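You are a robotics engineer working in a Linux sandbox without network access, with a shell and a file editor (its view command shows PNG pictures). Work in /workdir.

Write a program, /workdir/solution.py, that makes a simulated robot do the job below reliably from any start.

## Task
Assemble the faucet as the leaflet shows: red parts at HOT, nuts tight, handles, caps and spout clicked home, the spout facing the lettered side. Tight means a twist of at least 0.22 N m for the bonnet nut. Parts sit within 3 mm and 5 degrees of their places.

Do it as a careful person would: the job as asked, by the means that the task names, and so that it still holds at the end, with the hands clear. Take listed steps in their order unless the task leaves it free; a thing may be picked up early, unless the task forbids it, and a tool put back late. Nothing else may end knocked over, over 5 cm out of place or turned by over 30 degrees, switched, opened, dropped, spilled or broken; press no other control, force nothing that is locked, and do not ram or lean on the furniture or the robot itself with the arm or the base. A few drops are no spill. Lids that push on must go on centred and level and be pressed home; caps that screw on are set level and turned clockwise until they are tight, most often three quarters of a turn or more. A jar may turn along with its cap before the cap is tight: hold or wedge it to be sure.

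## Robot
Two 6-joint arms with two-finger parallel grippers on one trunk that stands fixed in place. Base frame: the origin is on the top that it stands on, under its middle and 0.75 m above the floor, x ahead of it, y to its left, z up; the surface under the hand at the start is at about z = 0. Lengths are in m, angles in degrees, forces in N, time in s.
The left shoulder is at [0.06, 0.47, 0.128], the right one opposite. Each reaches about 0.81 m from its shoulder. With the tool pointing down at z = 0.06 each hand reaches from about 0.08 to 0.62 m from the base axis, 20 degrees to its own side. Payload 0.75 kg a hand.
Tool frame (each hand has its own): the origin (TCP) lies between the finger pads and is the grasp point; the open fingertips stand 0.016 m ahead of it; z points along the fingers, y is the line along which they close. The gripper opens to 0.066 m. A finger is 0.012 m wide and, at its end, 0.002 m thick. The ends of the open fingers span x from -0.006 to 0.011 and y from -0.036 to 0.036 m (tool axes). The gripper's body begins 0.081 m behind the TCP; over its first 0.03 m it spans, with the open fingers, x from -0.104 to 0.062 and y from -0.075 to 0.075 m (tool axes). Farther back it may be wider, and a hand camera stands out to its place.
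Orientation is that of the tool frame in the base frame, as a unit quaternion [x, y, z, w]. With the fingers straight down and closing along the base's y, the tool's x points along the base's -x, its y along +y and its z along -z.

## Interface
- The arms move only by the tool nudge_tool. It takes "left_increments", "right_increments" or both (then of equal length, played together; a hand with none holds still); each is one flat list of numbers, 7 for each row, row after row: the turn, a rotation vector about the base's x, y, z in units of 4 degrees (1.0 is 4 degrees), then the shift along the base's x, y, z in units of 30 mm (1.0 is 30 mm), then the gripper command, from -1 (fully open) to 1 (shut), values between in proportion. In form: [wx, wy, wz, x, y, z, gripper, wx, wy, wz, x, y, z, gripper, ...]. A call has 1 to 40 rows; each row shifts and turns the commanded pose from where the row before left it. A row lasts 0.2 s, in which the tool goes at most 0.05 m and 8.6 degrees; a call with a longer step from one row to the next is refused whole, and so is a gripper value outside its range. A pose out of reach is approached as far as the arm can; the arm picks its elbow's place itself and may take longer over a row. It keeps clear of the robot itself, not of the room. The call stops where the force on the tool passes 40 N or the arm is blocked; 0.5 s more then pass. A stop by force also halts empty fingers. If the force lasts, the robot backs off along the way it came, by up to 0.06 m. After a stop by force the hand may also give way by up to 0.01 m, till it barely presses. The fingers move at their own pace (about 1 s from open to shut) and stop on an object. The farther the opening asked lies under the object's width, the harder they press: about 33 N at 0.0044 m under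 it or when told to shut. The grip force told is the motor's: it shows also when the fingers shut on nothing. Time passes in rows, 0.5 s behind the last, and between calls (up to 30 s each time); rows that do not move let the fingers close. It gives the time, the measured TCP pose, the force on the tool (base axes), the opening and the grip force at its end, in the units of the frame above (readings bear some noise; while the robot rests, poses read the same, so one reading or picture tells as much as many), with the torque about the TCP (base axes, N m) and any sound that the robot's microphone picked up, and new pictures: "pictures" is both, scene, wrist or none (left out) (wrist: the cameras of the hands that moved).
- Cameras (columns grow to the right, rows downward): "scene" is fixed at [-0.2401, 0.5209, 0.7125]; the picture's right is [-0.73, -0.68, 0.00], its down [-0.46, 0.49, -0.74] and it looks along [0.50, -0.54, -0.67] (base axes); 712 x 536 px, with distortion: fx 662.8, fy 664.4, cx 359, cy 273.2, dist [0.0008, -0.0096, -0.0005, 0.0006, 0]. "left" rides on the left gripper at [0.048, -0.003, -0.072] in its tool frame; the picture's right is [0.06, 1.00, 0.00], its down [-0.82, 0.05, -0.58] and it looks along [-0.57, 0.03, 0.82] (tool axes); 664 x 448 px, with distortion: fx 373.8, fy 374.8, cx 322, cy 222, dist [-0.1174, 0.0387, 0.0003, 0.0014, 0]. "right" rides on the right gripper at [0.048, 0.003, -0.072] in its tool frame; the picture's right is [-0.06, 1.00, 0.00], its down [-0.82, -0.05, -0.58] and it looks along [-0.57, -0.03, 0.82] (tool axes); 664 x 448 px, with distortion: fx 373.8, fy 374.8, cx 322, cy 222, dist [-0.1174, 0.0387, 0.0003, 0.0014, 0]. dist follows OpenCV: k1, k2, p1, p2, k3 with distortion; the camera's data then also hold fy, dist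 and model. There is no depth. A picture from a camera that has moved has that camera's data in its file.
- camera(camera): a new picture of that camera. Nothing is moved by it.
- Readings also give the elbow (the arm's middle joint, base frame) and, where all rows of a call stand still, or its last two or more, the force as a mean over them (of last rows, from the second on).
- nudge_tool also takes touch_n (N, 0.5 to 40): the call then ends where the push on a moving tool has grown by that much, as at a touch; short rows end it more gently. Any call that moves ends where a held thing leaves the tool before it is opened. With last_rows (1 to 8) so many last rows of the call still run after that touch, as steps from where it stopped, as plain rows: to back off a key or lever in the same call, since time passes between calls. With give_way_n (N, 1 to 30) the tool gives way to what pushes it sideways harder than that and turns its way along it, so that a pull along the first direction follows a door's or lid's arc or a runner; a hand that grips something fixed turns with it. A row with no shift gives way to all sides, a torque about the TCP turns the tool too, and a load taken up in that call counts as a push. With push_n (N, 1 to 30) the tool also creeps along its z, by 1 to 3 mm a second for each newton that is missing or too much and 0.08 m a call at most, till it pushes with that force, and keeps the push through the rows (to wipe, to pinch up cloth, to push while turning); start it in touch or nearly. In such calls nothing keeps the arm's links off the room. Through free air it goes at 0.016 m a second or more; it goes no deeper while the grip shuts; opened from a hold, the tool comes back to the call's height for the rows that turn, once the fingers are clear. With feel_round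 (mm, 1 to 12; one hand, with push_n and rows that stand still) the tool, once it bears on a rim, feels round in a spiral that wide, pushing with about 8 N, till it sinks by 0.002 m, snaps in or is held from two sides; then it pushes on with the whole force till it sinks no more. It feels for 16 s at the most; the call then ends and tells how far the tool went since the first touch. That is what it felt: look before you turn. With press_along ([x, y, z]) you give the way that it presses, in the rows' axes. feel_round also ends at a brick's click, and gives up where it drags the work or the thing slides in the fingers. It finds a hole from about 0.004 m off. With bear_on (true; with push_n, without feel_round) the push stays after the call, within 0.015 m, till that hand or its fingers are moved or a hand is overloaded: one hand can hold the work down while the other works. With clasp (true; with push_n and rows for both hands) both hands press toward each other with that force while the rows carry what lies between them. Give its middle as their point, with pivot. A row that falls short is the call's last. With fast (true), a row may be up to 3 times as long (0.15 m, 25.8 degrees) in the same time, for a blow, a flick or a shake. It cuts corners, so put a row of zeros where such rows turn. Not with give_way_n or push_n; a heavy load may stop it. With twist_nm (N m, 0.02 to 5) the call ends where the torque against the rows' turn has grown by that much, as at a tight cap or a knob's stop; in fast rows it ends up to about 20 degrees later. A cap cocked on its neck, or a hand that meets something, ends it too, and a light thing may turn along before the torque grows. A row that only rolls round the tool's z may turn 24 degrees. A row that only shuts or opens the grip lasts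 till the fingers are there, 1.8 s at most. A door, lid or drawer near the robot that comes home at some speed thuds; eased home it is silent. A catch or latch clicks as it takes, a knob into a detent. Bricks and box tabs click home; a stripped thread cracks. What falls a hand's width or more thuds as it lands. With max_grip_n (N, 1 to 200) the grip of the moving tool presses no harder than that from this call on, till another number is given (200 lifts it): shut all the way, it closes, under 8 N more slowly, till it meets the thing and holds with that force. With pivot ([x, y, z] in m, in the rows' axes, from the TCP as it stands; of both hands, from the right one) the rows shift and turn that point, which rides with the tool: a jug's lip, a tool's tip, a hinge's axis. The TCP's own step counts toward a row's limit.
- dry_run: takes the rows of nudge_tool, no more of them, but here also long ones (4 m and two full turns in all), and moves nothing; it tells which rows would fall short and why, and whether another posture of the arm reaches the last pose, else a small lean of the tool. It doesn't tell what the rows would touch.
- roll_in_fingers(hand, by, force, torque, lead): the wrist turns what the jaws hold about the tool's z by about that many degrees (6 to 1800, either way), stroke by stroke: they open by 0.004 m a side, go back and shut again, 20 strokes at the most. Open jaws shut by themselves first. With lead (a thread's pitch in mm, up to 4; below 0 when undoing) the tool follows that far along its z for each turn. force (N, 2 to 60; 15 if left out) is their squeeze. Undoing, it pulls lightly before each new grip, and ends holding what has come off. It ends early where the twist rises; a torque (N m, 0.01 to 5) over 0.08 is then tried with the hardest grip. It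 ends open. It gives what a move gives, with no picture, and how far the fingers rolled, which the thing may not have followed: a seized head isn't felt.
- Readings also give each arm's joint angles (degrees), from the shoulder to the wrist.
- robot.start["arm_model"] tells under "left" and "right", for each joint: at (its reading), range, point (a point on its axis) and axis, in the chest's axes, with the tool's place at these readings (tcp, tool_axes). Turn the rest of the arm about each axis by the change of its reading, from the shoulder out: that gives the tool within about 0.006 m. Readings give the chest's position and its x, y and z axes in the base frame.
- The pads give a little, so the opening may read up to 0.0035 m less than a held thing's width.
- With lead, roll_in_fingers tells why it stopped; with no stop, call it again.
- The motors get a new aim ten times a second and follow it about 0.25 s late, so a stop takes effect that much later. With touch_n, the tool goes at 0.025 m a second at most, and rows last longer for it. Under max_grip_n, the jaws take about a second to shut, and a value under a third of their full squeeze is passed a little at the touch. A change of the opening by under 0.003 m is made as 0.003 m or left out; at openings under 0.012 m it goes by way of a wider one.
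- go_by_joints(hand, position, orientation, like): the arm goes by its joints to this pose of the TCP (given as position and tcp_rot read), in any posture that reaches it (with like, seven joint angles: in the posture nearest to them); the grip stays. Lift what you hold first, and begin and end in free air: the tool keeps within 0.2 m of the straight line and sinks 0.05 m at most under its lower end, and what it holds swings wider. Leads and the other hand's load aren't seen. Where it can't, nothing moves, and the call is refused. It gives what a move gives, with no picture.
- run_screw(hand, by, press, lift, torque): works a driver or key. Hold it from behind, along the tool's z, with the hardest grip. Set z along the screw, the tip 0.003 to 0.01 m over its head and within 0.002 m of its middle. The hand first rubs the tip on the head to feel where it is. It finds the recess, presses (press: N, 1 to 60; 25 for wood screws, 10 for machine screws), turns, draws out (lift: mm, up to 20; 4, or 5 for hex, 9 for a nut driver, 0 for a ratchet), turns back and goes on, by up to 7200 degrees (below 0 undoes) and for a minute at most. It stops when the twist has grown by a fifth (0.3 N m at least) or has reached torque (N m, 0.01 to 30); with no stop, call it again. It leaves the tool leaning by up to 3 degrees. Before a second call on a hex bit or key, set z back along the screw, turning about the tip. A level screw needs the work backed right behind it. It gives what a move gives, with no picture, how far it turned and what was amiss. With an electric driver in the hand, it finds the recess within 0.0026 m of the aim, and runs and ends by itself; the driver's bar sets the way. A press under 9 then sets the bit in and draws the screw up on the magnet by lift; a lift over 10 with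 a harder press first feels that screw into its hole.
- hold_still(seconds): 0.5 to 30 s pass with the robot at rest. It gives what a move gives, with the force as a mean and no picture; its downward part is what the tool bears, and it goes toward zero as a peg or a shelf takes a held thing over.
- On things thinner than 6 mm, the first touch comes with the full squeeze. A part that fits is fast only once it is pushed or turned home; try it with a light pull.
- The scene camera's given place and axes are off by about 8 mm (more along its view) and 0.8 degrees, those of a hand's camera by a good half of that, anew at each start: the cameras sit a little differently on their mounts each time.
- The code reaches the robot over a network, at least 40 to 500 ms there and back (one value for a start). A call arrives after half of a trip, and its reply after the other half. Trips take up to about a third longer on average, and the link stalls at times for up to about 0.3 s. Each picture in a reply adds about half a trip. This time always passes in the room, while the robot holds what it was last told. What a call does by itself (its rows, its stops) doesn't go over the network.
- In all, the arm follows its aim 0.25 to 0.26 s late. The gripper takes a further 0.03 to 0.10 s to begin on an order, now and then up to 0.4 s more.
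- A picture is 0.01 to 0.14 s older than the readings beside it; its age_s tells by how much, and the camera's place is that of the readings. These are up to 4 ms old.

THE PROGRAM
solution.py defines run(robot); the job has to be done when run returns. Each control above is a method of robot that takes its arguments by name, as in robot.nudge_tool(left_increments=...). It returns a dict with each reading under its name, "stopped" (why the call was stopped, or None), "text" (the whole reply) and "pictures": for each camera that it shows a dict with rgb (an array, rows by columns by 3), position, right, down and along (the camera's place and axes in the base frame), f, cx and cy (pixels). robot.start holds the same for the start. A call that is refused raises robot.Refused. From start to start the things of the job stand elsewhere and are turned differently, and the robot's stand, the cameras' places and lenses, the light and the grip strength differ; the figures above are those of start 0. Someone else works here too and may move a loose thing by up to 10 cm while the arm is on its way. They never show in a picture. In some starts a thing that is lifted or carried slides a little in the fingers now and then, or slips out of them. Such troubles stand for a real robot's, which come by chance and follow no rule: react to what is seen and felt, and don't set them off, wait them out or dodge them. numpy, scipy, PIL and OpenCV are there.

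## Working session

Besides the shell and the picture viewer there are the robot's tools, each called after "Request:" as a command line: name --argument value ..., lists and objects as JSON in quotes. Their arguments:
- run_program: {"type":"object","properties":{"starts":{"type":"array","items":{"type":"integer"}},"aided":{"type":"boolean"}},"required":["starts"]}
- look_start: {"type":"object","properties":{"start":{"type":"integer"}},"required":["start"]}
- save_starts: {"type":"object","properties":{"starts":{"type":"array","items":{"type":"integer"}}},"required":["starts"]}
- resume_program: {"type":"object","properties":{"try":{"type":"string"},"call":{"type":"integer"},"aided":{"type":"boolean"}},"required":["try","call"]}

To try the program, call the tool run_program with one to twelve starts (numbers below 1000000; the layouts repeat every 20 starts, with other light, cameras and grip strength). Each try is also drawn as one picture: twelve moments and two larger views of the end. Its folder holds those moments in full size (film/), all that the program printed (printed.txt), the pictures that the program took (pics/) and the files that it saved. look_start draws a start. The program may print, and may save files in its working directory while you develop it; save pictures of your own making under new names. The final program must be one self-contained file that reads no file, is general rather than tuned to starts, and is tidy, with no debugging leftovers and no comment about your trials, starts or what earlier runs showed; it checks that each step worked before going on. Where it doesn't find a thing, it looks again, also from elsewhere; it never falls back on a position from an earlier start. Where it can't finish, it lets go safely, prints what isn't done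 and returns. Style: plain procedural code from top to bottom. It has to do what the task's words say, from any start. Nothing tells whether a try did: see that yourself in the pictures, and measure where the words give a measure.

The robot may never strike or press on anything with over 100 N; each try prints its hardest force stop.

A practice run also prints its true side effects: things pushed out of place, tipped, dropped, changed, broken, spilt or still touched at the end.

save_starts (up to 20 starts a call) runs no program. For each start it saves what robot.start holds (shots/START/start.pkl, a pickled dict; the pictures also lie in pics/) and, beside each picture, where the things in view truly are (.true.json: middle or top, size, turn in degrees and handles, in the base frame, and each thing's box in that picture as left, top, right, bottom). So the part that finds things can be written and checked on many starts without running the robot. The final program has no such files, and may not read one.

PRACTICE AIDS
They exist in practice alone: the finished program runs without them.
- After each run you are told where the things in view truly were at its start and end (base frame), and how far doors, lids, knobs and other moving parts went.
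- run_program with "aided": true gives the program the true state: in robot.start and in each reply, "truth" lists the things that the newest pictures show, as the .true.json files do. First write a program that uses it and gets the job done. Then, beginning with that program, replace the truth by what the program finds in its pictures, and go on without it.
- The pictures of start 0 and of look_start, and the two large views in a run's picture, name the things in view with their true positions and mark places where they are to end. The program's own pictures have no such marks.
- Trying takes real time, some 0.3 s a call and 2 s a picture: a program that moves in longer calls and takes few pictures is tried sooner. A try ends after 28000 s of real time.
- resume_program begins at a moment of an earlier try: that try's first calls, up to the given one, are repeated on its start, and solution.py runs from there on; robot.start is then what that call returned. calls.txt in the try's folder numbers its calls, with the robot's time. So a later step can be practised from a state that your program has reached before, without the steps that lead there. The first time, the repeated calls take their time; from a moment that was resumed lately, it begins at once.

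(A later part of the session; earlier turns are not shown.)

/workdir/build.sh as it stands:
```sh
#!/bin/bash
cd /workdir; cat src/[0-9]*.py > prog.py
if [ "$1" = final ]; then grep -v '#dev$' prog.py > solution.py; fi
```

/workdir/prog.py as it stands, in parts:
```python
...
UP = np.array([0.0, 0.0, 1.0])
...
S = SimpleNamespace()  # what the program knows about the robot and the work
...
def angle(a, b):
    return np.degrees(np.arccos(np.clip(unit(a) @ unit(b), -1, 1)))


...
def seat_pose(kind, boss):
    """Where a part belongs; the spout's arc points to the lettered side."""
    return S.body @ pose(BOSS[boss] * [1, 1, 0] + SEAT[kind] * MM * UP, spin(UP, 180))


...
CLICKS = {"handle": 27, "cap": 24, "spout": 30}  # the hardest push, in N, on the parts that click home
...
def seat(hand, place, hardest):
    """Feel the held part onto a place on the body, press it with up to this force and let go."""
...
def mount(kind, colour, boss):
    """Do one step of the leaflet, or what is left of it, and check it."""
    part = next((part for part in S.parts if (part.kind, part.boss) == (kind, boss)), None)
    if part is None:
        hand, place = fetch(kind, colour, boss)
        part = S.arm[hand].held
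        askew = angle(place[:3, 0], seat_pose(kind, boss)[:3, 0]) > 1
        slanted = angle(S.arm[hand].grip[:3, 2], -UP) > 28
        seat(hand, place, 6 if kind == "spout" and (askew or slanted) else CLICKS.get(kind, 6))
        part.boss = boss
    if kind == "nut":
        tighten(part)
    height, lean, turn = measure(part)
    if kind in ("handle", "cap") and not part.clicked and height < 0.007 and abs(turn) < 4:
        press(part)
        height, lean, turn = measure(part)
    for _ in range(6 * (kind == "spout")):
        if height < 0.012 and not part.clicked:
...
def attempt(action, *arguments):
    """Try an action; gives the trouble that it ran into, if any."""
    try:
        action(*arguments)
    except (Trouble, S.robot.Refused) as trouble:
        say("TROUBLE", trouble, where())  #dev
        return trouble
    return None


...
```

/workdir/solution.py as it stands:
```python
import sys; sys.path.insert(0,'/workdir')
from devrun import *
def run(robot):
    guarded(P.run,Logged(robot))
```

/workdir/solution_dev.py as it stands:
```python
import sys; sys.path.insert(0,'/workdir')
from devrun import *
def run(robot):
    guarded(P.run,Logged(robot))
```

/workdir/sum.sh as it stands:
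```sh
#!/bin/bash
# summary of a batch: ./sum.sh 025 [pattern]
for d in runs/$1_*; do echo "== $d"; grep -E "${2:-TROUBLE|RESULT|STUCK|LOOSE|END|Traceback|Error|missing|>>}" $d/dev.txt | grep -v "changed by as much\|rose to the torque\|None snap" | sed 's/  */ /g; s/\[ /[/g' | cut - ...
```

View /workdir/tmp/a.png

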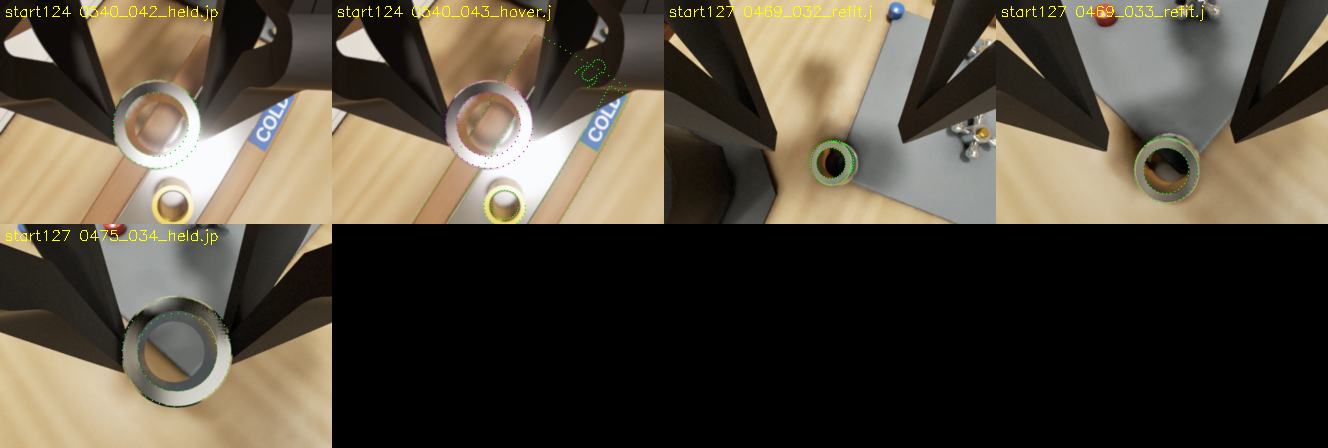

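```bash
cd /workdir; python3 - <<'E'
p='src/90_main.py'; s=open(p).read()
s=s.replace('''        askew = angle(place[:3, 0], seat_pose(kind, boss)[:3, 0]) > 1
        slanted = angle(S.arm[hand].grip[:3, 2], -UP) > 28
        seat(hand, place, 6 if kind == "spout" and (askew or slanted) else CLICKS.get(kind, 6))
''','''        square = angle(place[:3, 0], seat_pose(kind, boss)[:3, 0]) < 1 and angle(S.arm[hand].grip[:3, 2], -UP) < 28
        seat(hand, place, CLICKS.get(kind, 6) if square or kind != "spout" else 6)
''')
s=s.replace('''    """Do one step of the leaflet, or what is left of it, and check it."""''','''    """Do one step of the leaflet, or what is left of it, and check it.

    A spout cannot be turned once it has clicked, so one that is held askew or at a slant is seated lightly first."""''')
s=s.replace('''    """Try an action; gives the trouble that it ran into, if any."""
    try:
        action(*arguments)
    except (Trouble, S.robot.Refused) as trouble:''','''    """Try an action; gives the trouble that it ran into, if any, be it a refusal or a fit with nothing to go on."""
    try:
        action(*arguments)
    except (Trouble, S.robot.Refused, ValueError, IndexError, cv2.error) as trouble:''')
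open(p,'w').write(s)
E
./build.sh; cp -r src bak/c12; cp solution_dev.py solution.py; python3 -c "import prog"; python3 -m pyflakes prog.py 2>/dev/null | head
```

```text
(no output)
```

Request:
run_program --starts '[132,133,134,135,136,137,138,139,149,144,147,150]' --aided true

```text
start 132: the program ran to its end; ended at 1779 s after 948 calls; force stops 0; side effects: none; picture: runs/039_start132/film.png
truly, at the start (base frame, m): faucet body middle [0.31, -0.07, 0.04], turned -90.0 degrees; hot valve middle [0.435, 0.237, 0.035], turned 136.0 degrees; bell cover middle [0.415, 0.11, 0.026], turned -123.0 degrees; cold valve middle [0.239, 0.276, 0.035], turned -119.0 degrees; bell cover middle [0.4, 0.325, 0.026], turned -12.0 degrees; spout sleeve middle [0.247, -0.414, 0.02], turned -89.0 degrees; bonnet nut middle [0.33, 0.112, 0.016], turned 27.0 degrees; cross handle middle [0.33, -0.288, 0.021], turned -89.0 degrees; hot index cap middle [0.261, -0.36, 0.015], turned -133.0 degrees; bonnet nut middle [0.333, 0.275, 0.016], turned 115.0 degrees; cross handle middle [0.337, -0.405, 0.021], turned 12.0 degrees; cold index cap middle [0.241, -0.243, 0.015], turned -26.0 degrees; gooseneck spout middle [0.42, -0.332, 0.104], turned 1.0 degrees; faucet valve board middle [0.345, 0.22, 0.004], turned -90.0 degrees; faucet trim board middle [0.331, -0.358, 0.015], turned -89.0 degrees; faucet leaflet middle [0.603, 0.004, 0.133], turned -92.0 degrees
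truly, at the end (base frame, m): faucet body middle [0.314, -0.075, 0.04], turned -91.0 degrees; bell cover middle [0.315, 0.027, 0.074], turned -132.0 degrees; bell cover middle [0.313, -0.178, 0.074], turned -4.0 degrees; spout sleeve middle [0.314, -0.075, 0.068], turned -60.0 degrees; cross handle middle [0.313, -0.177, 0.109], turned 179.0 degrees; hot index cap middle [0.315, 0.027, 0.125], turned -161.0 degrees; cross handle middle [0.315, 0.027, 0.109], turned -3.0 degrees; cold index cap middle [0.313, -0.177, 0.125], turned -92.0 degrees; gooseneck spout middle [0.268, -0.074, 0.155], turned -91.0 degrees; faucet trim board middle [0.329, -0.358, 0.015], turned -89.0 degrees; faucet valve board middle [0.345, 0.22, 0.004], turned -90.0 degrees; checked towel middle [0.641, 0.404, 0.019], its own corners [[0.602, 0.506, 0.001], [0.548, 0.411, 0.001], [0.719, 0.351, 0.01], [0.722, 0.385, 0.001]], 22% lying open

start 133: the program ran to its end; ended at 1951 s after 904 calls; force stops 0; side effects: none; picture: runs/039_start133/film.png
truly, at the start (base frame, m): faucet body middle [0.31, -0.07, 0.04], turned -90.0 degrees; hot valve middle [0.279, 0.273, 0.035], turned 178.0 degrees; bell cover middle [0.224, 0.258, 0.026], turned 78.0 degrees; cold valve middle [0.417, 0.319, 0.035], turned 88.0 degrees; bell cover middle [0.324, 0.328, 0.026], turned -116.0 degrees; spout sleeve middle [0.213, -0.325, 0.017], turned -180.0 degrees; bonnet nut middle [0.312, 0.149, 0.016], turned 12.0 degrees; cross handle middle [0.374, -0.347, 0.021], turned -105.0 degrees; hot index cap middle [0.261, -0.418, 0.015], turned 85.0 degrees; bonnet nut middle [0.385, 0.233, 0.016], turned 98.0 degrees; cross handle middle [0.367, -0.469, 0.021], turned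 -180.0 degrees; cold index cap middle [0.296, -0.268, 0.015], turned -85.0 degrees; gooseneck spout middle [0.444, -0.333, 0.104], turned -1.0 degrees; faucet valve board middle [0.346, 0.244, 0.004], turned -92.0 degrees; faucet trim board middle [0.354, -0.356, 0.015], turned -91.0 degrees; faucet leaflet middle [0.607, 0.027, 0.133], turned -92.0 degrees
truly, at the end (base frame, m): faucet body middle [0.309, -0.071, 0.04], turned -89.0 degrees; bell cover middle [0.311, -0.172, 0.074], turned 132.0 degrees; bell cover middle [0.308, 0.031, 0.074], turned -143.0 degrees; spout sleeve middle [0.309, -0.071, 0.068], turned 100.0 degrees; cross handle middle [0.31, -0.172, 0.109], turned -89.0 degrees; hot index cap middle [0.308, 0.031, 0.125], turned 42.0 degrees; cross handle middle [0.308, 0.031, 0.109], turned 179.0 degrees; cold index cap middle [0.31, -0.172, 0.125], turned -107.0 degrees; gooseneck spout middle [0.263, -0.071, 0.155], turned -90.0 degrees; faucet trim board middle [0.354, -0.356, 0.015], turned -91.0 degrees; faucet valve board middle [0.346, 0.244, 0.004], turned -92.0 degrees; checked towel middle [0.641, 0.404, 0.019], its own corners [[0.602, 0.506, 0.001], [0.548, 0.411, 0.001], [0.719, 0.351, 0.01], [0.722, 0.385, 0.001]], 22% lying open

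start 134: the program ran to its end; ended at 1698 s after 888 calls; force stops 0; side effects: none; picture: runs/039_start134/film.png
truly, at the start (base frame, m): faucet body middle [0.31, -0.07, 0.04], turned -90.0 degrees; hot valve middle [0.243, 0.106, 0.035], turned 34.0 degrees; bell cover middle [0.466, 0.263, 0.026], turned 61.0 degrees; cold valve middle [0.296, 0.085, 0.029], turned -37.0 degrees; bell cover middle [0.229, 0.248, 0.026], turned 177.0 degrees; spout sleeve middle [0.368, -0.487, 0.02], turned 57.0 degrees; bonnet nut middle [0.312, 0.169, 0.016], turned -58.0 degrees; cross handle middle [0.367, -0.299, 0.021], turned 3.0 degrees; hot index cap middle [0.231, -0.36, 0.015], turned -15.0 degrees; bonnet nut middle [0.343, 0.302, 0.016], turned -48.0 degrees; cross handle middle [0.377, -0.411, 0.021], turned 2.0 degrees; cold index cap middle [0.281, -0.313, 0.015], turned -137.0 degrees; gooseneck spout middle [0.446, -0.344, 0.104], turned 0.0 degrees; faucet valve board middle [0.34, 0.224, 0.004], turned -88.0 degrees; faucet leaflet middle [0.619, -0.059, 0.133], turned -92.0 degrees; faucet trim board middle [0.356, -0.368, 0.015], turned -90.0 degrees
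truly, at the end (base frame, m): faucet body middle [0.309, -0.07, 0.04], turned -90.0 degrees; bell cover middle [0.309, 0.03, 0.074], turned 28.0 degrees; bell cover middle [0.308, -0.172, 0.074], turned 69.0 degrees; spout sleeve middle [0.309, -0.07, 0.068], turned 178.0 degrees; cross handle middle [0.309, 0.031, 0.109], turned -2.0 degrees; hot index cap middle [0.309, 0.031, 0.125], turned 104.0 degrees; cross handle middle [0.308, -0.172, 0.109], turned 179.0 degrees; cold index cap middle [0.308, -0.172, 0.125], turned -152.0 degrees; gooseneck spout middle [0.262, -0.07, 0.155], turned -91.0 degrees; faucet trim board middle [0.356, -0.369, 0.015], turned -90.0 degrees; faucet valve board middle [0.34, 0.224, 0.004], turned -88.0 degrees; checked towel middle [0.641, 0.404, 0.019], its own corners [[0.602, 0.506, 0.001], [0.549, 0.411, 0.001], [0.719, 0.351, 0.01], [0.722, 0.385, 0.001]], 22% lying open

start 135: the program ran to its end; ended at 1530 s after 839 calls; force stops 0; side effects: none; picture: runs/039_start135/film.png
truly, at the start (base frame, m): faucet body middle [0.26, -0.12, 0.04], turned -90.0 degrees; hot valve middle [0.396, 0.111, 0.035], turned -101.0 degrees; bell cover middle [0.238, 0.271, 0.026], turned -172.0 degrees; cold valve middle [0.261, 0.033, 0.029], turned -126.0 degrees; bell cover middle [0.436, 0.223, 0.023], turned -56.0 degrees; spout sleeve middle [0.252, -0.523, 0.02], turned -80.0 degrees; bonnet nut middle [0.346, 0.103, 0.016], turned -18.0 degrees; cross handle middle [0.306, -0.331, 0.021], turned 65.0 degrees; bonnet nut middle [0.346, 0.188, 0.016], turned 150.0 degrees; cross handle middle [0.278, -0.426, 0.021], turned -140.0 degrees; cold index cap middle [0.212, -0.311, 0.015], turned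 3.0 degrees; gooseneck spout middle [0.392, -0.405, 0.104], turned -3.0 degrees; faucet valve board middle [0.295, 0.17, 0.004], turned -90.0 degrees; faucet leaflet middle [0.582, -0.169, 0.133], turned -90.0 degrees; faucet trim board middle [0.301, -0.425, 0.015], turned -93.0 degrees
truly, at the end (base frame, m): faucet body middle [0.262, -0.128, 0.04], turned -90.0 degrees; bell cover middle [0.263, -0.23, 0.074], turned -161.0 degrees; bell cover middle [0.262, -0.026, 0.074], turned -130.0 degrees; cross handle middle [0.263, -0.23, 0.109], turned 89.0 degrees; hot index cap middle [0.261, -0.027, 0.125], turned 97.0 degrees; cross handle middle [0.261, -0.027, 0.109], turned -89.0 degrees; gooseneck spout middle [0.215, -0.128, 0.155], turned -90.0 degrees; faucet trim board middle [0.3, -0.425, 0.015], turned -93.0 degrees; faucet valve board middle [0.295, 0.17, 0.004], turned -90.0 degrees; faucet leaflet middle [0.582, -0.169, 0.133], turned -90.0 degrees; checked towel middle [0.591, 0.354, 0.019], its own corners [[0.552, 0.456, 0.001], [0.498, 0.361, 0.001], [0.669, 0.301, 0.01], [0.672, 0.335, 0.001]], 22% lying open

start 136: the program ran to its end; ended at 2108 s after 1167 calls; force stops 1, the hardest at 40 N; side effects: none; picture: runs/039_start136/film.png
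truly, at the start (base frame, m): faucet body middle [0.282, -0.108, 0.04], turned -93.0 degrees; hot valve middle [0.319, 0.134, 0.035], turned 106.0 degrees; bell cover middle [0.421, 0.046, 0.022], turned -81.0 degrees; cold valve middle [0.272, 0.203, 0.035], turned 97.0 degrees; bell cover middle [0.342, 0.259, 0.026], turned -132.0 degrees; spout sleeve middle [0.149, -0.322, 0.017], turned -178.0 degrees; bonnet nut middle [0.315, 0.078, 0.016], turned -128.0 degrees; cross handle middle [0.277, -0.346, 0.021], turned -133.0 degrees; hot index cap middle [0.214, -0.383, 0.015], turned 164.0 degrees; bonnet nut middle [0.248, 0.255, 0.016], turned 84.0 degrees; cross handle middle [0.249, -0.506, 0.021], turned 112.0 degrees; cold index cap middle [0.203, -0.324, 0.015], turned -136.0 degrees; gooseneck spout middle [0.387, -0.387, 0.104], turned 4.0 degrees; faucet valve board middle [0.295, 0.17, 0.004], turned -90.0 degrees; faucet leaflet middle [0.571, -0.083, 0.133], turned -89.0 degrees; faucet trim board middle [0.299, -0.418, 0.015], turned -86.0 degrees
truly, at the end (base frame, m): faucet body middle [0.28, -0.111, 0.04], turned -93.0 degrees; hot valve middle [0.285, -0.009, 0.083], turned 73.0 degrees; bell cover middle [0.275, -0.213, 0.074], turned -35.0 degrees; cold valve middle [0.275, -0.212, 0.083], turned -9.0 degrees; bell cover middle [0.285, -0.009, 0.074], turned 128.0 degrees; spout sleeve middle [0.28, -0.111, 0.068], turned -63.0 degrees; bonnet nut middle [0.285, -0.009, 0.073], turned 155.0 degrees; cross handle middle [0.285, -0.009, 0.109], turned -94.0 degrees; hot index cap middle [0.285, -0.009, 0.125], turned 72.0 degrees; bonnet nut middle [0.275, -0.212, 0.073], turned 159.0 degrees; cross handle middle [0.275, -0.212,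 0.109], turned 178.0 degrees; cold index cap middle [0.275, -0.212, 0.125], turned -94.0 degrees; gooseneck spout middle [0.233, -0.109, 0.155], turned -93.0 degrees; faucet trim board middle [0.298, -0.418, 0.015], turned -86.0 degrees; faucet valve board middle [0.295, 0.17, 0.004], turned -90.0 degrees; checked towel middle [0.591, 0.354, 0.019], its own corners [[0.552, 0.456, 0.001], [0.499, 0.361, 0.001], [0.669, 0.301, 0.01], [0.672, 0.335, 0.001]], 22% lying open

start 137: the program ran to its end; ended at 1615 s after 888 calls; force stops 0; side effects: none; picture: runs/039_start137/film.png
truly, at the start (base frame, m): faucet body middle [0.31, -0.07, 0.04], turned -90.0 degrees; hot valve middle [0.528, 0.166, 0.01], turned -95.0 degrees; bell cover middle [0.265, 0.139, 0.026], turned -28.0 degrees; cold valve middle [0.299, 0.258, 0.035], turned 146.0 degrees; bell cover middle [0.439, 0.301, 0.026], turned -131.0 degrees; spout sleeve middle [0.223, -0.48, 0.02], turned 90.0 degrees; bonnet nut middle [0.422, 0.204, 0.016], turned -135.0 degrees; cross handle middle [0.323, -0.297, 0.021], turned -91.0 degrees; hot index cap middle [0.217, -0.311, 0.015], turned -47.0 degrees; bonnet nut middle [0.346, 0.321, 0.016], turned -93.0 degrees; cross handle middle [0.343, -0.445, 0.021], turned -95.0 degrees; cold index cap middle [0.224, -0.267, 0.015], turned 126.0 degrees; gooseneck spout middle [0.412, -0.344, 0.104], turned -1.0 degrees; faucet valve board middle [0.349, 0.234, 0.004], turned -93.0 degrees; faucet leaflet middle [0.614, -0.12, 0.133], turned -87.0 degrees; faucet trim board middle [0.322, -0.367, 0.015], turned -91.0 degrees
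truly, at the end (base frame, m): faucet body middle [0.311, -0.074, 0.04], turned -89.0 degrees; bell cover middle [0.312, -0.174, 0.074], turned -147.0 degrees; bell cover middle [0.31, 0.029, 0.074], turned 165.0 degrees; spout sleeve middle [0.311, -0.074, 0.068], turned 0.0 degrees; cross handle middle [0.31, 0.028, 0.109], turned -91.0 degrees; hot index cap middle [0.31, 0.028, 0.125], turned -101.0 degrees; cross handle middle [0.312, -0.175, 0.109], turned 91.0 degrees; cold index cap middle [0.312, -0.175, 0.125], turned 62.0 degrees; gooseneck spout middle [0.264, -0.074, 0.155], turned -90.0 degrees; faucet trim board middle [0.322, -0.367, 0.015], turned -91.0 degrees; faucet valve board middle [0.349, 0.234, 0.004], turned -93.0 degrees; faucet leaflet middle [0.614, -0.12, 0.133], turned -87.0 degrees; checked towel middle [0.641, 0.404, 0.019], its own corners [[0.602, 0.506, 0.001], [0.549, 0.411, 0.001], [0.719, 0.351, 0.01], [0.722, 0.385, 0.001]], 22% lying open

start 138: the program ran to its end; ended at 1717 s after 975 calls; force stops 0; side effects: none; picture: runs/039_start138/film.png
truly, at the start (base frame, m): faucet body middle [0.31, -0.07, 0.04], turned -90.0 degrees; hot valve middle [0.255, 0.283, 0.035], turned -171.0 degrees; bell cover middle [0.261, 0.178, 0.026], turned 162.0 degrees; cold valve middle [0.339, 0.225, 0.035], turned 84.0 degrees; bell cover middle [0.318, 0.294, 0.026], turned 3.0 degrees; spout sleeve middle [0.251, -0.443, 0.02], turned -54.0 degrees; bonnet nut middle [0.376, 0.148, 0.016], turned -31.0 degrees; cross handle middle [0.332, -0.315, 0.021], turned -89.0 degrees; hot index cap middle [0.256, -0.341, 0.015], turned -92.0 degrees; bonnet nut middle [0.387, 0.319, 0.016], turned -126.0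 degrees; cross handle middle [0.328, -0.472, 0.021], turned 67.0 degrees; cold index cap middle [0.205, -0.286, 0.011], turned -27.0 degrees; gooseneck spout middle [0.431, -0.337, 0.104], turned -2.0 degrees; faucet valve board middle [0.357, 0.223, 0.004], turned -85.0 degrees; faucet leaflet middle [0.615, -0.07, 0.133], turned -90.0 degrees; faucet trim board middle [0.34, -0.359, 0.015], turned -92.0 degrees
truly, at the end (base frame, m): faucet body middle [0.31, -0.07, 0.04], turned -90.0 degrees; bell cover middle [0.309, 0.033, 0.074], turned 116.0 degrees; bell cover middle [0.311, -0.172, 0.074], turned 28.0 degrees; spout sleeve middle [0.309, -0.07, 0.068], turned -17.0 degrees; cross handle middle [0.31, -0.172, 0.109], turned -90.0 degrees; hot index cap middle [0.31, 0.032, 0.125], turned -3.0 degrees; cross handle middle [0.31, 0.032, 0.109], turned 179.0 degrees; cold index cap middle [0.31, -0.172, 0.125], turned -73.0 degrees; gooseneck spout middle [0.263, -0.07, 0.155], turned -90.0 degrees; faucet trim board middle [0.339, -0.359, 0.015], turned -91.0 degrees; faucet valve board middle [0.357, 0.223, 0.004], turned -85.0 degrees; checked towel middle [0.641, 0.404, 0.019], its own corners [[0.602, 0.506, 0.001], [0.549, 0.411, 0.001], [0.719, 0.351, 0.01], [0.722, 0.385, 0.001]], 22% lying open; faucet leaflet middle [0.615, -0.07, 0.133], turned -90.0 degrees

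start 139: the program ran to its end; ended at 1709 s after 887 calls; force stops 0; side effects: none; picture: runs/039_start139/film.png
truly, at the start (base frame, m): faucet body middle [0.31, 0.03, 0.04], turned -90.0 degrees; hot valve middle [0.444, 0.344, 0.035], turned 85.0 degrees; bell cover middle [0.4, 0.25, 0.026], turned -120.0 degrees; cold valve middle [0.227, 0.335, 0.035], turned 101.0 degrees; bell cover middle [0.487, 0.287, 0.023], turned 82.0 degrees; spout sleeve middle [0.407, -0.37, 0.02], turned 37.0 degrees; bonnet nut middle [0.315, 0.219, 0.016], turned 139.0 degrees; cross handle middle [0.346, -0.196, 0.021], turned -90.0 degrees; hot index cap middle [0.185, -0.264, 0.007], turned 100.0 degrees; bonnet nut middle [0.341, 0.41, 0.016], turned 164.0 degrees; cross handle middle [0.346, -0.291, 0.021], turned -90.0 degrees; cold index cap middle [0.225, -0.159, 0.015], turned 139.0 degrees; gooseneck spout middle [0.436, -0.241, 0.104], turned 0.0 degrees; faucet valve board middle [0.345, 0.32, 0.004], turned -90.0 degrees; faucet trim board middle [0.346, -0.266, 0.015], turned -90.0 degrees; faucet leaflet middle [0.614, -0.022, 0.133], turned -91.0 degrees
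truly, at the end (base frame, m): faucet body middle [0.314, 0.025, 0.04], turned -89.0 degrees; bell cover middle [0.312, 0.126, 0.074], turned -177.0 degrees; bell cover middle [0.315, -0.076, 0.074], turned 13.0 degrees; spout sleeve middle [0.314, 0.025, 0.068], turned 50.0 degrees; cross handle middle [0.311, 0.127, 0.109], turned 1.0 degrees; hot index cap middle [0.311, 0.127, 0.125], turned 32.0 degrees; cross handle middle [0.316, -0.076, 0.109], turned 1.0 degrees; cold index cap middle [0.316, -0.076, 0.125], turned 134.0 degrees; gooseneck spout middle [0.267, 0.023, 0.155], turned -87.0 degrees; faucet valve board middle [0.345, 0.32, 0.004], turned -90.0 degrees; faucet trim board middle [0.345, -0.266, 0.015], turned -90.0 degrees

start 149: the program ran to its end; ended at 1697 s after 917 calls; force stops 0; side effects: none; picture: runs/039_start149/film.png
truly, at the start (base frame, m): faucet body middle [0.31, -0.07, 0.04], turned -90.0 degrees; hot valve middle [0.37, 0.246, 0.035], turned -177.0 degrees; bell cover middle [0.455, 0.123, 0.026], turned 77.0 degrees; cold valve middle [0.392, 0.178, 0.035], turned 152.0 degrees; bell cover middle [0.205, 0.276, 0.024], turned 98.0 degrees; spout sleeve middle [0.273, -0.458, 0.02], turned -45.0 degrees; bonnet nut middle [0.304, 0.179, 0.016], turned 173.0 degrees; cross handle middle [0.298, -0.275, 0.021], turned -42.0 degrees; hot index cap middle [0.259, -0.343, 0.015], turned -94.0 degrees; bonnet nut middle [0.358, 0.335, 0.016], turned -144.0 degrees; cross handle middle [0.354, -0.443, 0.021], turned 155.0 degrees; cold index cap middle [0.19, -0.251, 0.007], turned -168.0 degrees; gooseneck spout middle [0.434, -0.347, 0.104], turned -4.0 degrees; faucet valve board middle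 [0.345, 0.22, 0.004], turned -90.0 degrees; faucet leaflet middle [0.612, -0.103, 0.133], turned -87.0 degrees; faucet trim board middle [0.343, -0.365, 0.015], turned -94.0 degrees
truly, at the end (base frame, m): faucet body middle [0.31, -0.07, 0.04], turned -90.0 degrees; bell cover middle [0.309, -0.172, 0.074], turned -35.0 degrees; bell cover middle [0.311, 0.031, 0.074], turned 172.0 degrees; spout sleeve middle [0.31, -0.07, 0.068], turned 14.0 degrees; cross handle middle [0.311, 0.031, 0.109], turned -3.0 degrees; hot index cap middle [0.311, 0.031, 0.125], turned -156.0 degrees; cross handle middle [0.309, -0.172, 0.109], turned 0.0 degrees; cold index cap middle [0.309, -0.172, 0.125], turned -147.0 degrees; gooseneck spout middle [0.264, -0.071, 0.155], turned -90.0 degrees; faucet trim board middle [0.342, -0.365, 0.015], turned -94.0 degrees; faucet valve board middle [0.345, 0.22, 0.004], turned -90.0 degrees; checked towel middle [0.641, 0.404, 0.019], its own corners [[0.602, 0.506, 0.001], [0.548, 0.411, 0.001], [0.719, 0.351, 0.01], [0.722, 0.385, 0.001]], 22% lying open; faucet leaflet middle [0.612, -0.103, 0.133], turned -87.0 degrees

start 144: the program ran to its end; ended at 1651 s after 855 calls; force stops 0; side effects: none; picture: runs/039_start144/film.png
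truly, at the start (base frame, m): faucet body middle [0.324, -0.067, 0.04], turned -84.0 degrees; hot valve middle [0.365, 0.147, 0.035], turned 60.0 degrees; bell cover middle [0.43, 0.15, 0.026], turned -90.0 degrees; cold valve middle [0.466, 0.209, 0.035], turned -62.0 degrees; bell cover middle [0.408, 0.22, 0.026], turned -166.0 degrees; spout sleeve middle [0.219, -0.385, 0.018], turned 110.0 degrees; bonnet nut middle [0.312, 0.228, 0.016], turned 49.0 degrees; cross handle middle [0.311, -0.302, 0.021], turned -12.0 degrees; hot index cap middle [0.273, -0.382, 0.015], turned -83.0 degrees; bonnet nut middle [0.297, 0.32, 0.016], turned -74.0 degrees; cross handle middle [0.382, -0.387, 0.021], turned 79.0 degrees; cold index cap middle [0.213, -0.327, 0.011], turned -101.0 degrees; gooseneck spout middle [0.446, -0.352, 0.104], turned 7.0 degrees; faucet valve board middle [0.345, 0.22, 0.004], turned -90.0 degrees; faucet leaflet middle [0.615, -0.07, 0.133], turned -90.0 degrees; faucet trim board middle [0.36, -0.387, 0.015], turned -83.0 degrees
truly, at the end (base frame, m): faucet body middle [0.318, -0.064, 0.04], turned -82.0 degrees; bell cover middle [0.332, -0.164, 0.074], turned -85.0 degrees; bell cover middle [0.303, 0.037, 0.074], turned 158.0 degrees; spout sleeve middle [0.318, -0.064, 0.068], turned 37.0 degrees; cross handle middle [0.304, 0.037, 0.109], turned -82.0 degrees; hot index cap middle [0.304, 0.037, 0.125], turned 26.0 degrees; cross handle middle [0.333, -0.164, 0.109], turned 8.0 degrees; cold index cap middle [0.333, -0.164, 0.125], turned -175.0 degrees; gooseneck spout middle [0.272, -0.069, 0.155], turned -83.0 degrees; faucet trim board middle [0.358, -0.388, 0.015], turned -83.0 degrees; faucet valve board middle [0.345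, 0.22, 0.004], turned -90.0 degrees; checked towel middle [0.641, 0.404, 0.019], its own corners [[0.602, 0.506, 0.001], [0.549, 0.411, 0.001], [0.719, 0.351, 0.01], [0.722, 0.385, 0.001]], 22% lying open; faucet leaflet middle [0.615, -0.07, 0.133], turned -90.0 degrees

start 147: the program ran to its end; ended at 1547 s after 858 calls; force stops 0; side effects: none; picture: runs/039_start147/film.png
truly, at the start (base frame, m): faucet body middle [0.31, 0.03, 0.04], turned -90.0 degrees; hot valve middle [0.254, 0.346, 0.035], turned 33.0 degrees; bell cover middle [0.432, 0.217, 0.026], turned -159.0 degrees; cold valve middle [0.406, 0.287, 0.035], turned -41.0 degrees; bell cover middle [0.339, 0.432, 0.026], turned -82.0 degrees; spout sleeve middle [0.205, -0.375, 0.018], turned 77.0 degrees; bonnet nut middle [0.352, 0.292, 0.016], turned 126.0 degrees; cross handle middle [0.33, -0.19, 0.021], turned 77.0 degrees; hot index cap middle [0.269, -0.232, 0.015], turned 101.0 degrees; bonnet nut middle [0.354, 0.359, 0.016], turned -113.0 degrees; cross handle middle [0.338, -0.292, 0.021], turned -90.0 degrees; cold index cap middle [0.209, -0.161, 0.015], turned 90.0 degrees; gooseneck spout middle [0.427, -0.242, 0.104], turned 0.0 degrees; faucet valve board middle [0.334, 0.341, 0.004], turned -104.0 degrees; faucet trim board middle [0.338, -0.267, 0.015], turned -90.0 degrees; faucet leaflet middle [0.616, 0.129, 0.133], turned -92.0 degrees
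truly, at the end (base frame, m): faucet body middle [0.309, 0.03, 0.04], turned -90.0 degrees; bell cover middle [0.31, -0.072, 0.074], turned 124.0 degrees; bell cover middle [0.309, 0.132, 0.074], turned -157.0 degrees; spout sleeve middle [0.309, 0.03, 0.068], turned -58.0 degrees; cross handle middle [0.309, 0.132, 0.109], turned 180.0 degrees; hot index cap middle [0.309, 0.132, 0.125], turned -152.0 degrees; cross handle middle [0.31, -0.071, 0.109], turned -1.0 degrees; cold index cap middle [0.31, -0.071, 0.125], turned 73.0 degrees; gooseneck spout middle [0.263, 0.027, 0.155], turned -86.0 degrees; faucet valve board middle [0.334, 0.341, 0.004], turned -104.0 degrees; faucet trim board middle [0.338, -0.267, 0.015], turned -90.0 degrees; faucet leaflet middle [0.616, 0.129, 0.133], turned -92.0 degrees; salt mill middle [0.69, -0.5, 0.09], turned -90.0 degrees

start 150: the program ran to its end; ended at 1884 s after 957 calls; force stops 0; side effects: none; picture: runs/039_start150/film.png
truly, at the start (base frame, m): faucet body middle [0.31, -0.07, 0.04], turned -90.0 degrees; hot valve middle [0.389, 0.213, 0.035], turned -128.0 degrees; bell cover middle [0.29, 0.121, 0.026], turned -79.0 degrees; cold valve middle [0.52, 0.193, 0.01], turned 94.0 degrees; bell cover middle [0.394, 0.301, 0.026], turned 49.0 degrees; spout sleeve middle [0.243, -0.452, 0.02], turned -140.0 degrees; bonnet nut middle [0.355, 0.109, 0.016], turned 76.0 degrees; cross handle middle [0.373, -0.283, 0.021], turned -5.0 degrees; hot index cap middle [0.269, -0.379, 0.015], turned -88.0 degrees; bonnet nut middle [0.29, 0.212, 0.016], turned 105.0 degrees; cross handle middle [0.348, -0.472, 0.021], turned 7.0 degrees; cold index cap middle [0.222, -0.281, 0.015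], turned 28.0 degrees; gooseneck spout middle [0.439, -0.328, 0.104], turned 2.0 degrees; faucet valve board middle [0.342, 0.208, 0.004], turned -89.0 degrees; faucet trim board middle [0.35, -0.356, 0.015], turned -88.0 degrees; faucet leaflet middle [0.602, -0.162, 0.133], turned -89.0 degrees
truly, at the end (base frame, m): faucet body middle [0.306, -0.071, 0.04], turned -88.0 degrees; bell cover middle [0.304, 0.03, 0.074], turned -106.0 degrees; bell cover middle [0.309, -0.172, 0.074], turned -93.0 degrees; spout sleeve middle [0.306, -0.071, 0.068], turned -107.0 degrees; cross handle middle [0.309, -0.173, 0.109], turned -89.0 degrees; hot index cap middle [0.303, 0.03, 0.125], turned -12.0 degrees; cross handle middle [0.303, 0.03, 0.109], turned 92.0 degrees; cold index cap middle [0.309, -0.173, 0.125], turned 77.0 degrees; gooseneck spout middle [0.26, -0.073, 0.155], turned -88.0 degrees; faucet trim board middle [0.349, -0.356, 0.015], turned -88.0 degrees; faucet valve board middle [0.342, 0.208, 0.004], turned -89.0 degrees; faucet leaflet middle [0.602, -0.162, 0.133], turned -89.0 degrees; checked towel middle [0.641, 0.404, 0.019], its own corners [[0.602, 0.506, 0.001], [0.549, 0.411, 0.001], [0.719, 0.351, 0.01], [0.722, 0.385, 0.001]], 22% lying open
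```

```bash
cd /workdir; ./sum.sh 039 "TROUBLE|END|Traceback|Error|passed its" 130 | sed 's/np.float64//g'
```

```text
== runs/039_start132
[340 t744] TROUBLE the nut slipped out of the fingers check_grip < send < play < travel < put_down < fetch
[376 t814] TROUBLE the nut is not where it was refit < approach < fetch < mount < attempt
[948 t1779] END 0
== runs/039_start133
[904 t1951] END 0
== runs/039_start134
[888 t1698] END 0
== runs/039_start135
[11 t18] TROUBLE the left camera does not find the faucet body calibrate < first_look < attempt
[21 t32] TROUBLE the left camera does not find the faucet body calibrate < first_look < attempt
[839 t1530] END 0
== runs/039_start136
[342 t806] TROUBLE the nut slipped out of the fingers check_grip < send < stay < look < put_down < fetch
[519 t1222] TROUBLE the bell slipped out of the fingers check_grip < send < play < travel < hover < seat
[815 t1558] TROUBLE the bell does not go onto its place seat < mount < attempt
[979 t1814] >> nudge_tool stopped in row 1 (right hand): the force on the tool passed its limit at 40 N (the reading None
[1167 t2108] END 0
== runs/039_start137
[888 t1615] END 0
== runs/039_start138
[630 t1231] TROUBLE the bell is not where it was refit < approach < fetch < mount < attempt
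[975 t1717] END 0
== runs/039_start139
[887 t1709] END 0
== runs/039_start144
[855 t1651] END 0
== runs/039_start147
[858 t1547] END 0
== runs/039_start149
[400 t920] TROUBLE the sleeve is not where it was refit < approach < fetch < mount < attempt
[917 t1697] END 0
== runs/039_start150
[957 t1884] END 0
```

```bash
cd /workdir && ls && wc -l src/*.py && cat build.sh && cat src/55_calib.py
```

```text
__pycache__
bak
bodyfit.py
build.sh
bundle.py
c.sh
dev.py
devrun.py
ev.py
fit1.py
fit2.py
fit3.py
fit4.py
fitshape.py
kin.py
last.sh
leadlib.py
m.sh
offline.py
pics
plot.py
prog.py
replay
runs
seg.sh
shots
solution.py
solution_dev.py
solution_drop.py
solution_resume.py
src
start0
stiff.py
sum.sh
tmp
tools_mosaic.py
vis.py
   101 src/10_geom.py
   281 src/20_arm.py
   144 src/30_see.py
   178 src/40_body.py
   129 src/45_parts.py
   198 src/50_paths.py
    40 src/55_calib.py
   305 src/60_find.py
   180 src/65_plan.py
   204 src/70_grasp.py
   279 src/75_mount.py
   265 src/90_main.py
  2304 total
#!/bin/bash
cd /workdir; cat src/[0-9]*.py > prog.py
if [ "$1" = final ]; then grep -v '#dev$' prog.py > solution.py; fi
# ---------------------------------------------------------------- getting to know the robot and the table

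def calibrate():
    """Find the body and work out each arm's joint offsets and camera mount from views of it."""
    for hand in HANDS:
        park(hand)
    for hand in HANDS:
        calibrate_fingers(look(hand))
        for x, y in ((0.25, 0.07), (0.33, 0.07), (0.18, 0.07), (0.25, 0.2), (0.35, 0.2)):
            T = view_pose(hand, np.array([x, y * SIDE[hand], 0.04]), 0, 0, 0.29, 14)
            if posture(hand, T) is not None:
                travel(hand, T)
                if calibrate_body(look(hand)):
                    break
        else:
            raise Trouble("the %s camera does not find the faucet body" % hand)
        S.scenery = [solid(S.body @ pose([x, y, 0.1]), half) for x, y, half in (
            (0, 0.4, [0.4, 0.2, 0.1]), (0, -0.4, [0.4, 0.2, 0.1]), (0.38, 0, [0.2, 0.4, 0.17]))]
        for yaw, pitch, distance in ((-60, -15, 0.21), (-35, 15, 0.18), (35, 15, 0.18), (60, -15, 0.21), (-140, 0, 0.2)):
            for along, lean in ((0.07, 0), (0.1, 0), (0.1, 10), (0.1, -10)):
                T = view_pose(hand, apply(S.body, [-0.01, along * SIDE[hand], 0.05]), yaw * SIDE[hand], pitch + lean, distance)
                if free_posture(hand, T, obstacles(hand), 0.01) is not None:
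                    travel(hand, T)
                    calibrate_body(look(hand))
                    break
        park(hand)
    refine_calibration()


def begin(robot):
    S.robot = robot
    S.arm = {hand: load_arm(robot.start, hand) for hand in HANDS}
    S.calibration, S.body, S.body_seen = [], pose([0.3, 0, 0]), False
    S.shapes, S.last_seen, S.phantoms, S.spoilt, S.attempt = build_shapes(), None, [], [], []
    S.parts, S.scenery = [], [solid(pose([0.5, 0, 0.1]), [0.4, 0.7, 0.1])]
    take_readings(robot.start)
    for hand in HANDS:
        S.arm[hand].lead = leads(hand, S.arm[hand].q)[0]
```

```bash
cd /workdir && head -c 5000 runs/039_start135/dev.txt
```

```text
[11 t18] TROUBLE the left camera does not find the faucet body calibrate < first_look < attempt
[21 t32] TROUBLE the left camera does not find the faucet body calibrate < first_look < attempt
[75 t146] l [ 1.   0.4 -0.3 -2.5 -2.7  0.5] [4.6 3.7 3.7] [-0.1  0.4 -0. ] | r [-0.4  0.1 -0.2  0.8 -1.8  2.3] [-3.  -2.9 -7.1] [ 0.6  0.4 -0. ] body [ 268.3 -119.2] -0.24
[75 t146] missing []
[75 t146] after search missing []
[75 t146] CHECKPOINT found 75
[77 t180] PLAN red valve hot left 5.6 tilt 20 at [405. 112.   8.] to None
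[81 t189] refit red valve 0.6 0.67 [-0.7  -0.33 -0.44  0.   -0.    7.17] tilt 0 TRUTH d[ 0.7 -0.   0.6] tilt 0
[85 t193] at grasp [-0.65 -0.28 -0.35 -0.17 -0.12 -0.21] F[ 0.8 -0.5  1.8] M[0.02 0.02 0.  ] w33.0 g0.0
[86 t195] shut [-0.89  0.43 -0.76 -0.02 -0.07 -0.18] F[ 1.1 -0.2  6. ] M[-0.01 -0.03 -0.01] w12.6 g33.3
[88 t197] held 0.64 firm [-0.44 -0.01  0.12 -0.18 -0.55  0.01] [23, 13, 5, 3, 3] F[-0.8  1.7 -2.5] M[-0.08 -0.03  0.02] w12.6 g33.0 TRUTH d[-0.4  0.3  0.9] tilt 1 vs 0
[90 t201] held 0.58 firm [-0.27 -0.    0.02 -0.16 -0.34  0.  ] [20, 8, 1, -25, -14] F[ 0.7 -0.6  0.4] M[ 0.05  0.06 -0.01] w12.6 g33.1 TRUTH d[-0.4  0.2  0.2] tilt 0 vs 0
[90 t201] body 0.75 69 marks 35 38 [ 0.05 -0.45 -0.   -0.    0.02 -0.04]
[112 t221]    sink 0 [-1.4  1.5 19.7] [-0.17 -0.25 -0.02] F[-1.3  1.3  0.8] M[0.   0.01 0.04] w12.6 g33.0
[113 t222]    sink 0 [-0.7  0.4 18.5] [-0.35 -0.34 -0.04] F[ 0.2 -1.5  1.3] M[ 0.1  -0.02  0.02] w12.6 g32.9
[114 t223]    sink 0 [-0.5  0.3 18.3] [-0.37 -0.33 -0.02] F[0.5 0.3 2.3] M[-0.09 -0.05 -0.01] w12.6 g33.1
[115 t224]    sink 0 [-0.   0.3 13.8] [ 0.03 -0.1   0.01] F[ 1.  -1.6  0.4] M[-0.22 -0.14  0.01] w12.6 g33.5
[116 t224]    sink 0 [-0.1  0.2 12.9] [ 0.11 -0.05  0.01] F[ 1.5 -2.1  2.2] M[-0.04 -0.03  0.01] w12.6 g33.0
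[117 t225]    sink 0 [-0.3  0.7  9. ] [0.48 0.17 0.05] F[ 2.  -1.6  1.1] M[-0.17 -0.11  0.01] w12.6 g32.7
[118 t226]    sink 0 [-0.3  0.6  6.9] [0.61 0.27 0.07] F[ 1.8 -2.3  1.6] M[-0.02 -0.04  0.01] w12.6 g33.2
[119 t227]    sink 0 [-0.1  0.8  3.6] [0.87 0.43 0.1 ] F[ 1.7 -4.2  1.7] M[-0.13 -0.08  0.03] w12.6 g33.1
[120 t228]    sink 0 [-0.3  0.7  1.1] [1.04 0.5  0.09] F[ 1.  -3.   1.8] M[-0.01 -0.02  0.03] w12.6 g33.3
[121 t228]    sink 0 [-0.3  0.6  0.4] [1.28 0.6  0.11] F[-0.8  0.2  4.6] M[-0.19 -0.05  0.02] w12.6 g33.4
[122 t229]    sink 8 [-0.2  0.7  0.3] [1.35 0.51 0.02] F[ 1.9 -3.5 10.9] M[-0.03 -0.03 -0.02] w12.6 g32.9
[129 t240] body 0.93 72 marks 46 48 [ 0.2   0.32 -0.02 -0.01  0.02  0.18]
[129 t240] measure red valve 0.44 [ 0.37 -0.22  0.99 -1.01 -0.59  0.  ] [14, 13, 13, -12, -6, -5] TRUTH d[ 0.   0.3 -0. ] tilt 0 yaw -27.0
[129 t240] RESULT red valve hot False 1.0 1.2 0.0
[129 t240] CHECKPOINT step1 129
[131 t244] PLAN blue valve cold left 17.7 tilt 11 at [270.  49.   8.] to [156. -72.   0.]
[135 t254] refit blue valve 0.74 0.77 [ 0.13 -1.01 -0.93 -1.4  -0.38 -0.16] tilt 33 TRUTH d[ 0.   0.1 -0.8] tilt 33
[138 t257] at grasp [-0.28  0.27  0.65  0.   -0.04  0.24] F[ 0.  -0.7  1.1] M[ 0.03  0.06 -0.01] w33.6 g0.0
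[139 t259] shut [-0.79 -0.38 -0.71 -0.33 -0.06 -0.4 ] F[ 0.8 -0.9  5.8] M[ 0.05  0.   -0.05] w12.4 g33.2
[141 t261] held 0.7 firm [-0.71 -0.    0.58  0.06 -1.05 -0.25] [29, 17, 18, 13, 7] F[-0.8  0.2 -1.2] M[-0.09 -0.05  0.03] w12.4 g32.9 TRUTH d[ 0.4  0.8 -0.2] tilt 32 vs 32
[143 t266] held 0.71 firm [-1.08 -0.03  0.24 -0.   -1.08 -0.04] [29, 20, 20, 17, 11] F[0.  0.8 1.3] M[ 0.07  0.07 -0.07] w12.4 g33.0 TRUTH d[ 0.8  0.6 -0.4] tilt 5 vs 5
[146 t271]    >> nudge_tool stopped in row 7 (left hand): the force on the tool changed by as much as was asked; the c None
[146 t271] down [-0.28 -0.49  1.44 -0.01  0.21  0.08] F[0.3 0.3 2.6] M[-0.13 -0.05  0.09] w12.4 g33.3
[149 t274] PLAN blue valve cold right 3.1 tilt 10 at [156. -72.   0.] to None
[154 t290] refit blue valve 0.67 0.63 [ 2.63  7.38  1.35 -0.   -0.   -9.96] tilt 0 TRUTH d[ 0.  -0.5 -1.3] tilt 0
[158 t294] at grasp [-0.09 -0.22 -0.02 -0.17  0.15 -0.1 ] F[ 0.1 -0.2  1.5] M[-0.01  0.01  0.  ] w33.0 g0.2
[159 t296] shut [-0.38 -0.56 -1.   -0.18  0.06 -0.01] F[ 0.  -0.3  7.2] M[-0.04  0.05  0.  ] w12.6 g32.9
[161 t298] held 0.6 firm [ 0.21 -0.04 -0.02 -0.36  0.57  0.03] [18, 9, 7, 3, 1] F[ 0.7  0.2 -2.3] M[0.07 0.02 0.  ] w12.6 g32.9 TRUTH d[-0.2 -0.7 -1.4] tilt 1 vs 0
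[163 t302] held 0.52 firm [ 0.23 -0.02  0.06  0.09  0.51  0.02] [14, -8, -13, 4, 1] F[0.  0.8 1.9] M[-0.04  0.05 -0.04] w12.6 g32.7 TRUTH d[ 0.5  1.  -1.4] tilt 1 vs 0
[163 t302] body 0.7 187 marks 83 116 [-0.1   0.04  0.03  0.03  0.01 -0.19]
[177 t315]    sink 0 [ 0.3  0.7 24. ] [ 2.02 -1.92 -0.03] F[-0.3 -0.5  1.1] M[-0.01 -0.01 -0.03] w12.6 g33.1
[178 t316]    sink 0 [ 0.2  0.7 23.2] [ 1.97 -1.86 -0.04] F[-0.3  0.6  1.1] M[-0.05  0.04  0.01] w12.6 g33.0
[179 t316]    sink 0 [-0.1  0.5 21.5] [ 1.74 -1.63 -0.04] F[ 0.5 -0.5  0.5] M[ 0.   -0.01  0.03] w12.6 g33.3
[180 t317]    sink 0 [ 0.   0.7 20.9] [ 1.75 -1.64 -0.04] F[0.2 0.6 0.8] M[-0.04  0.02 -0.01] w12.6 g33.0
[181 t318]    sink 0 [-0.7  1.  19.1] [ 1.71 
```

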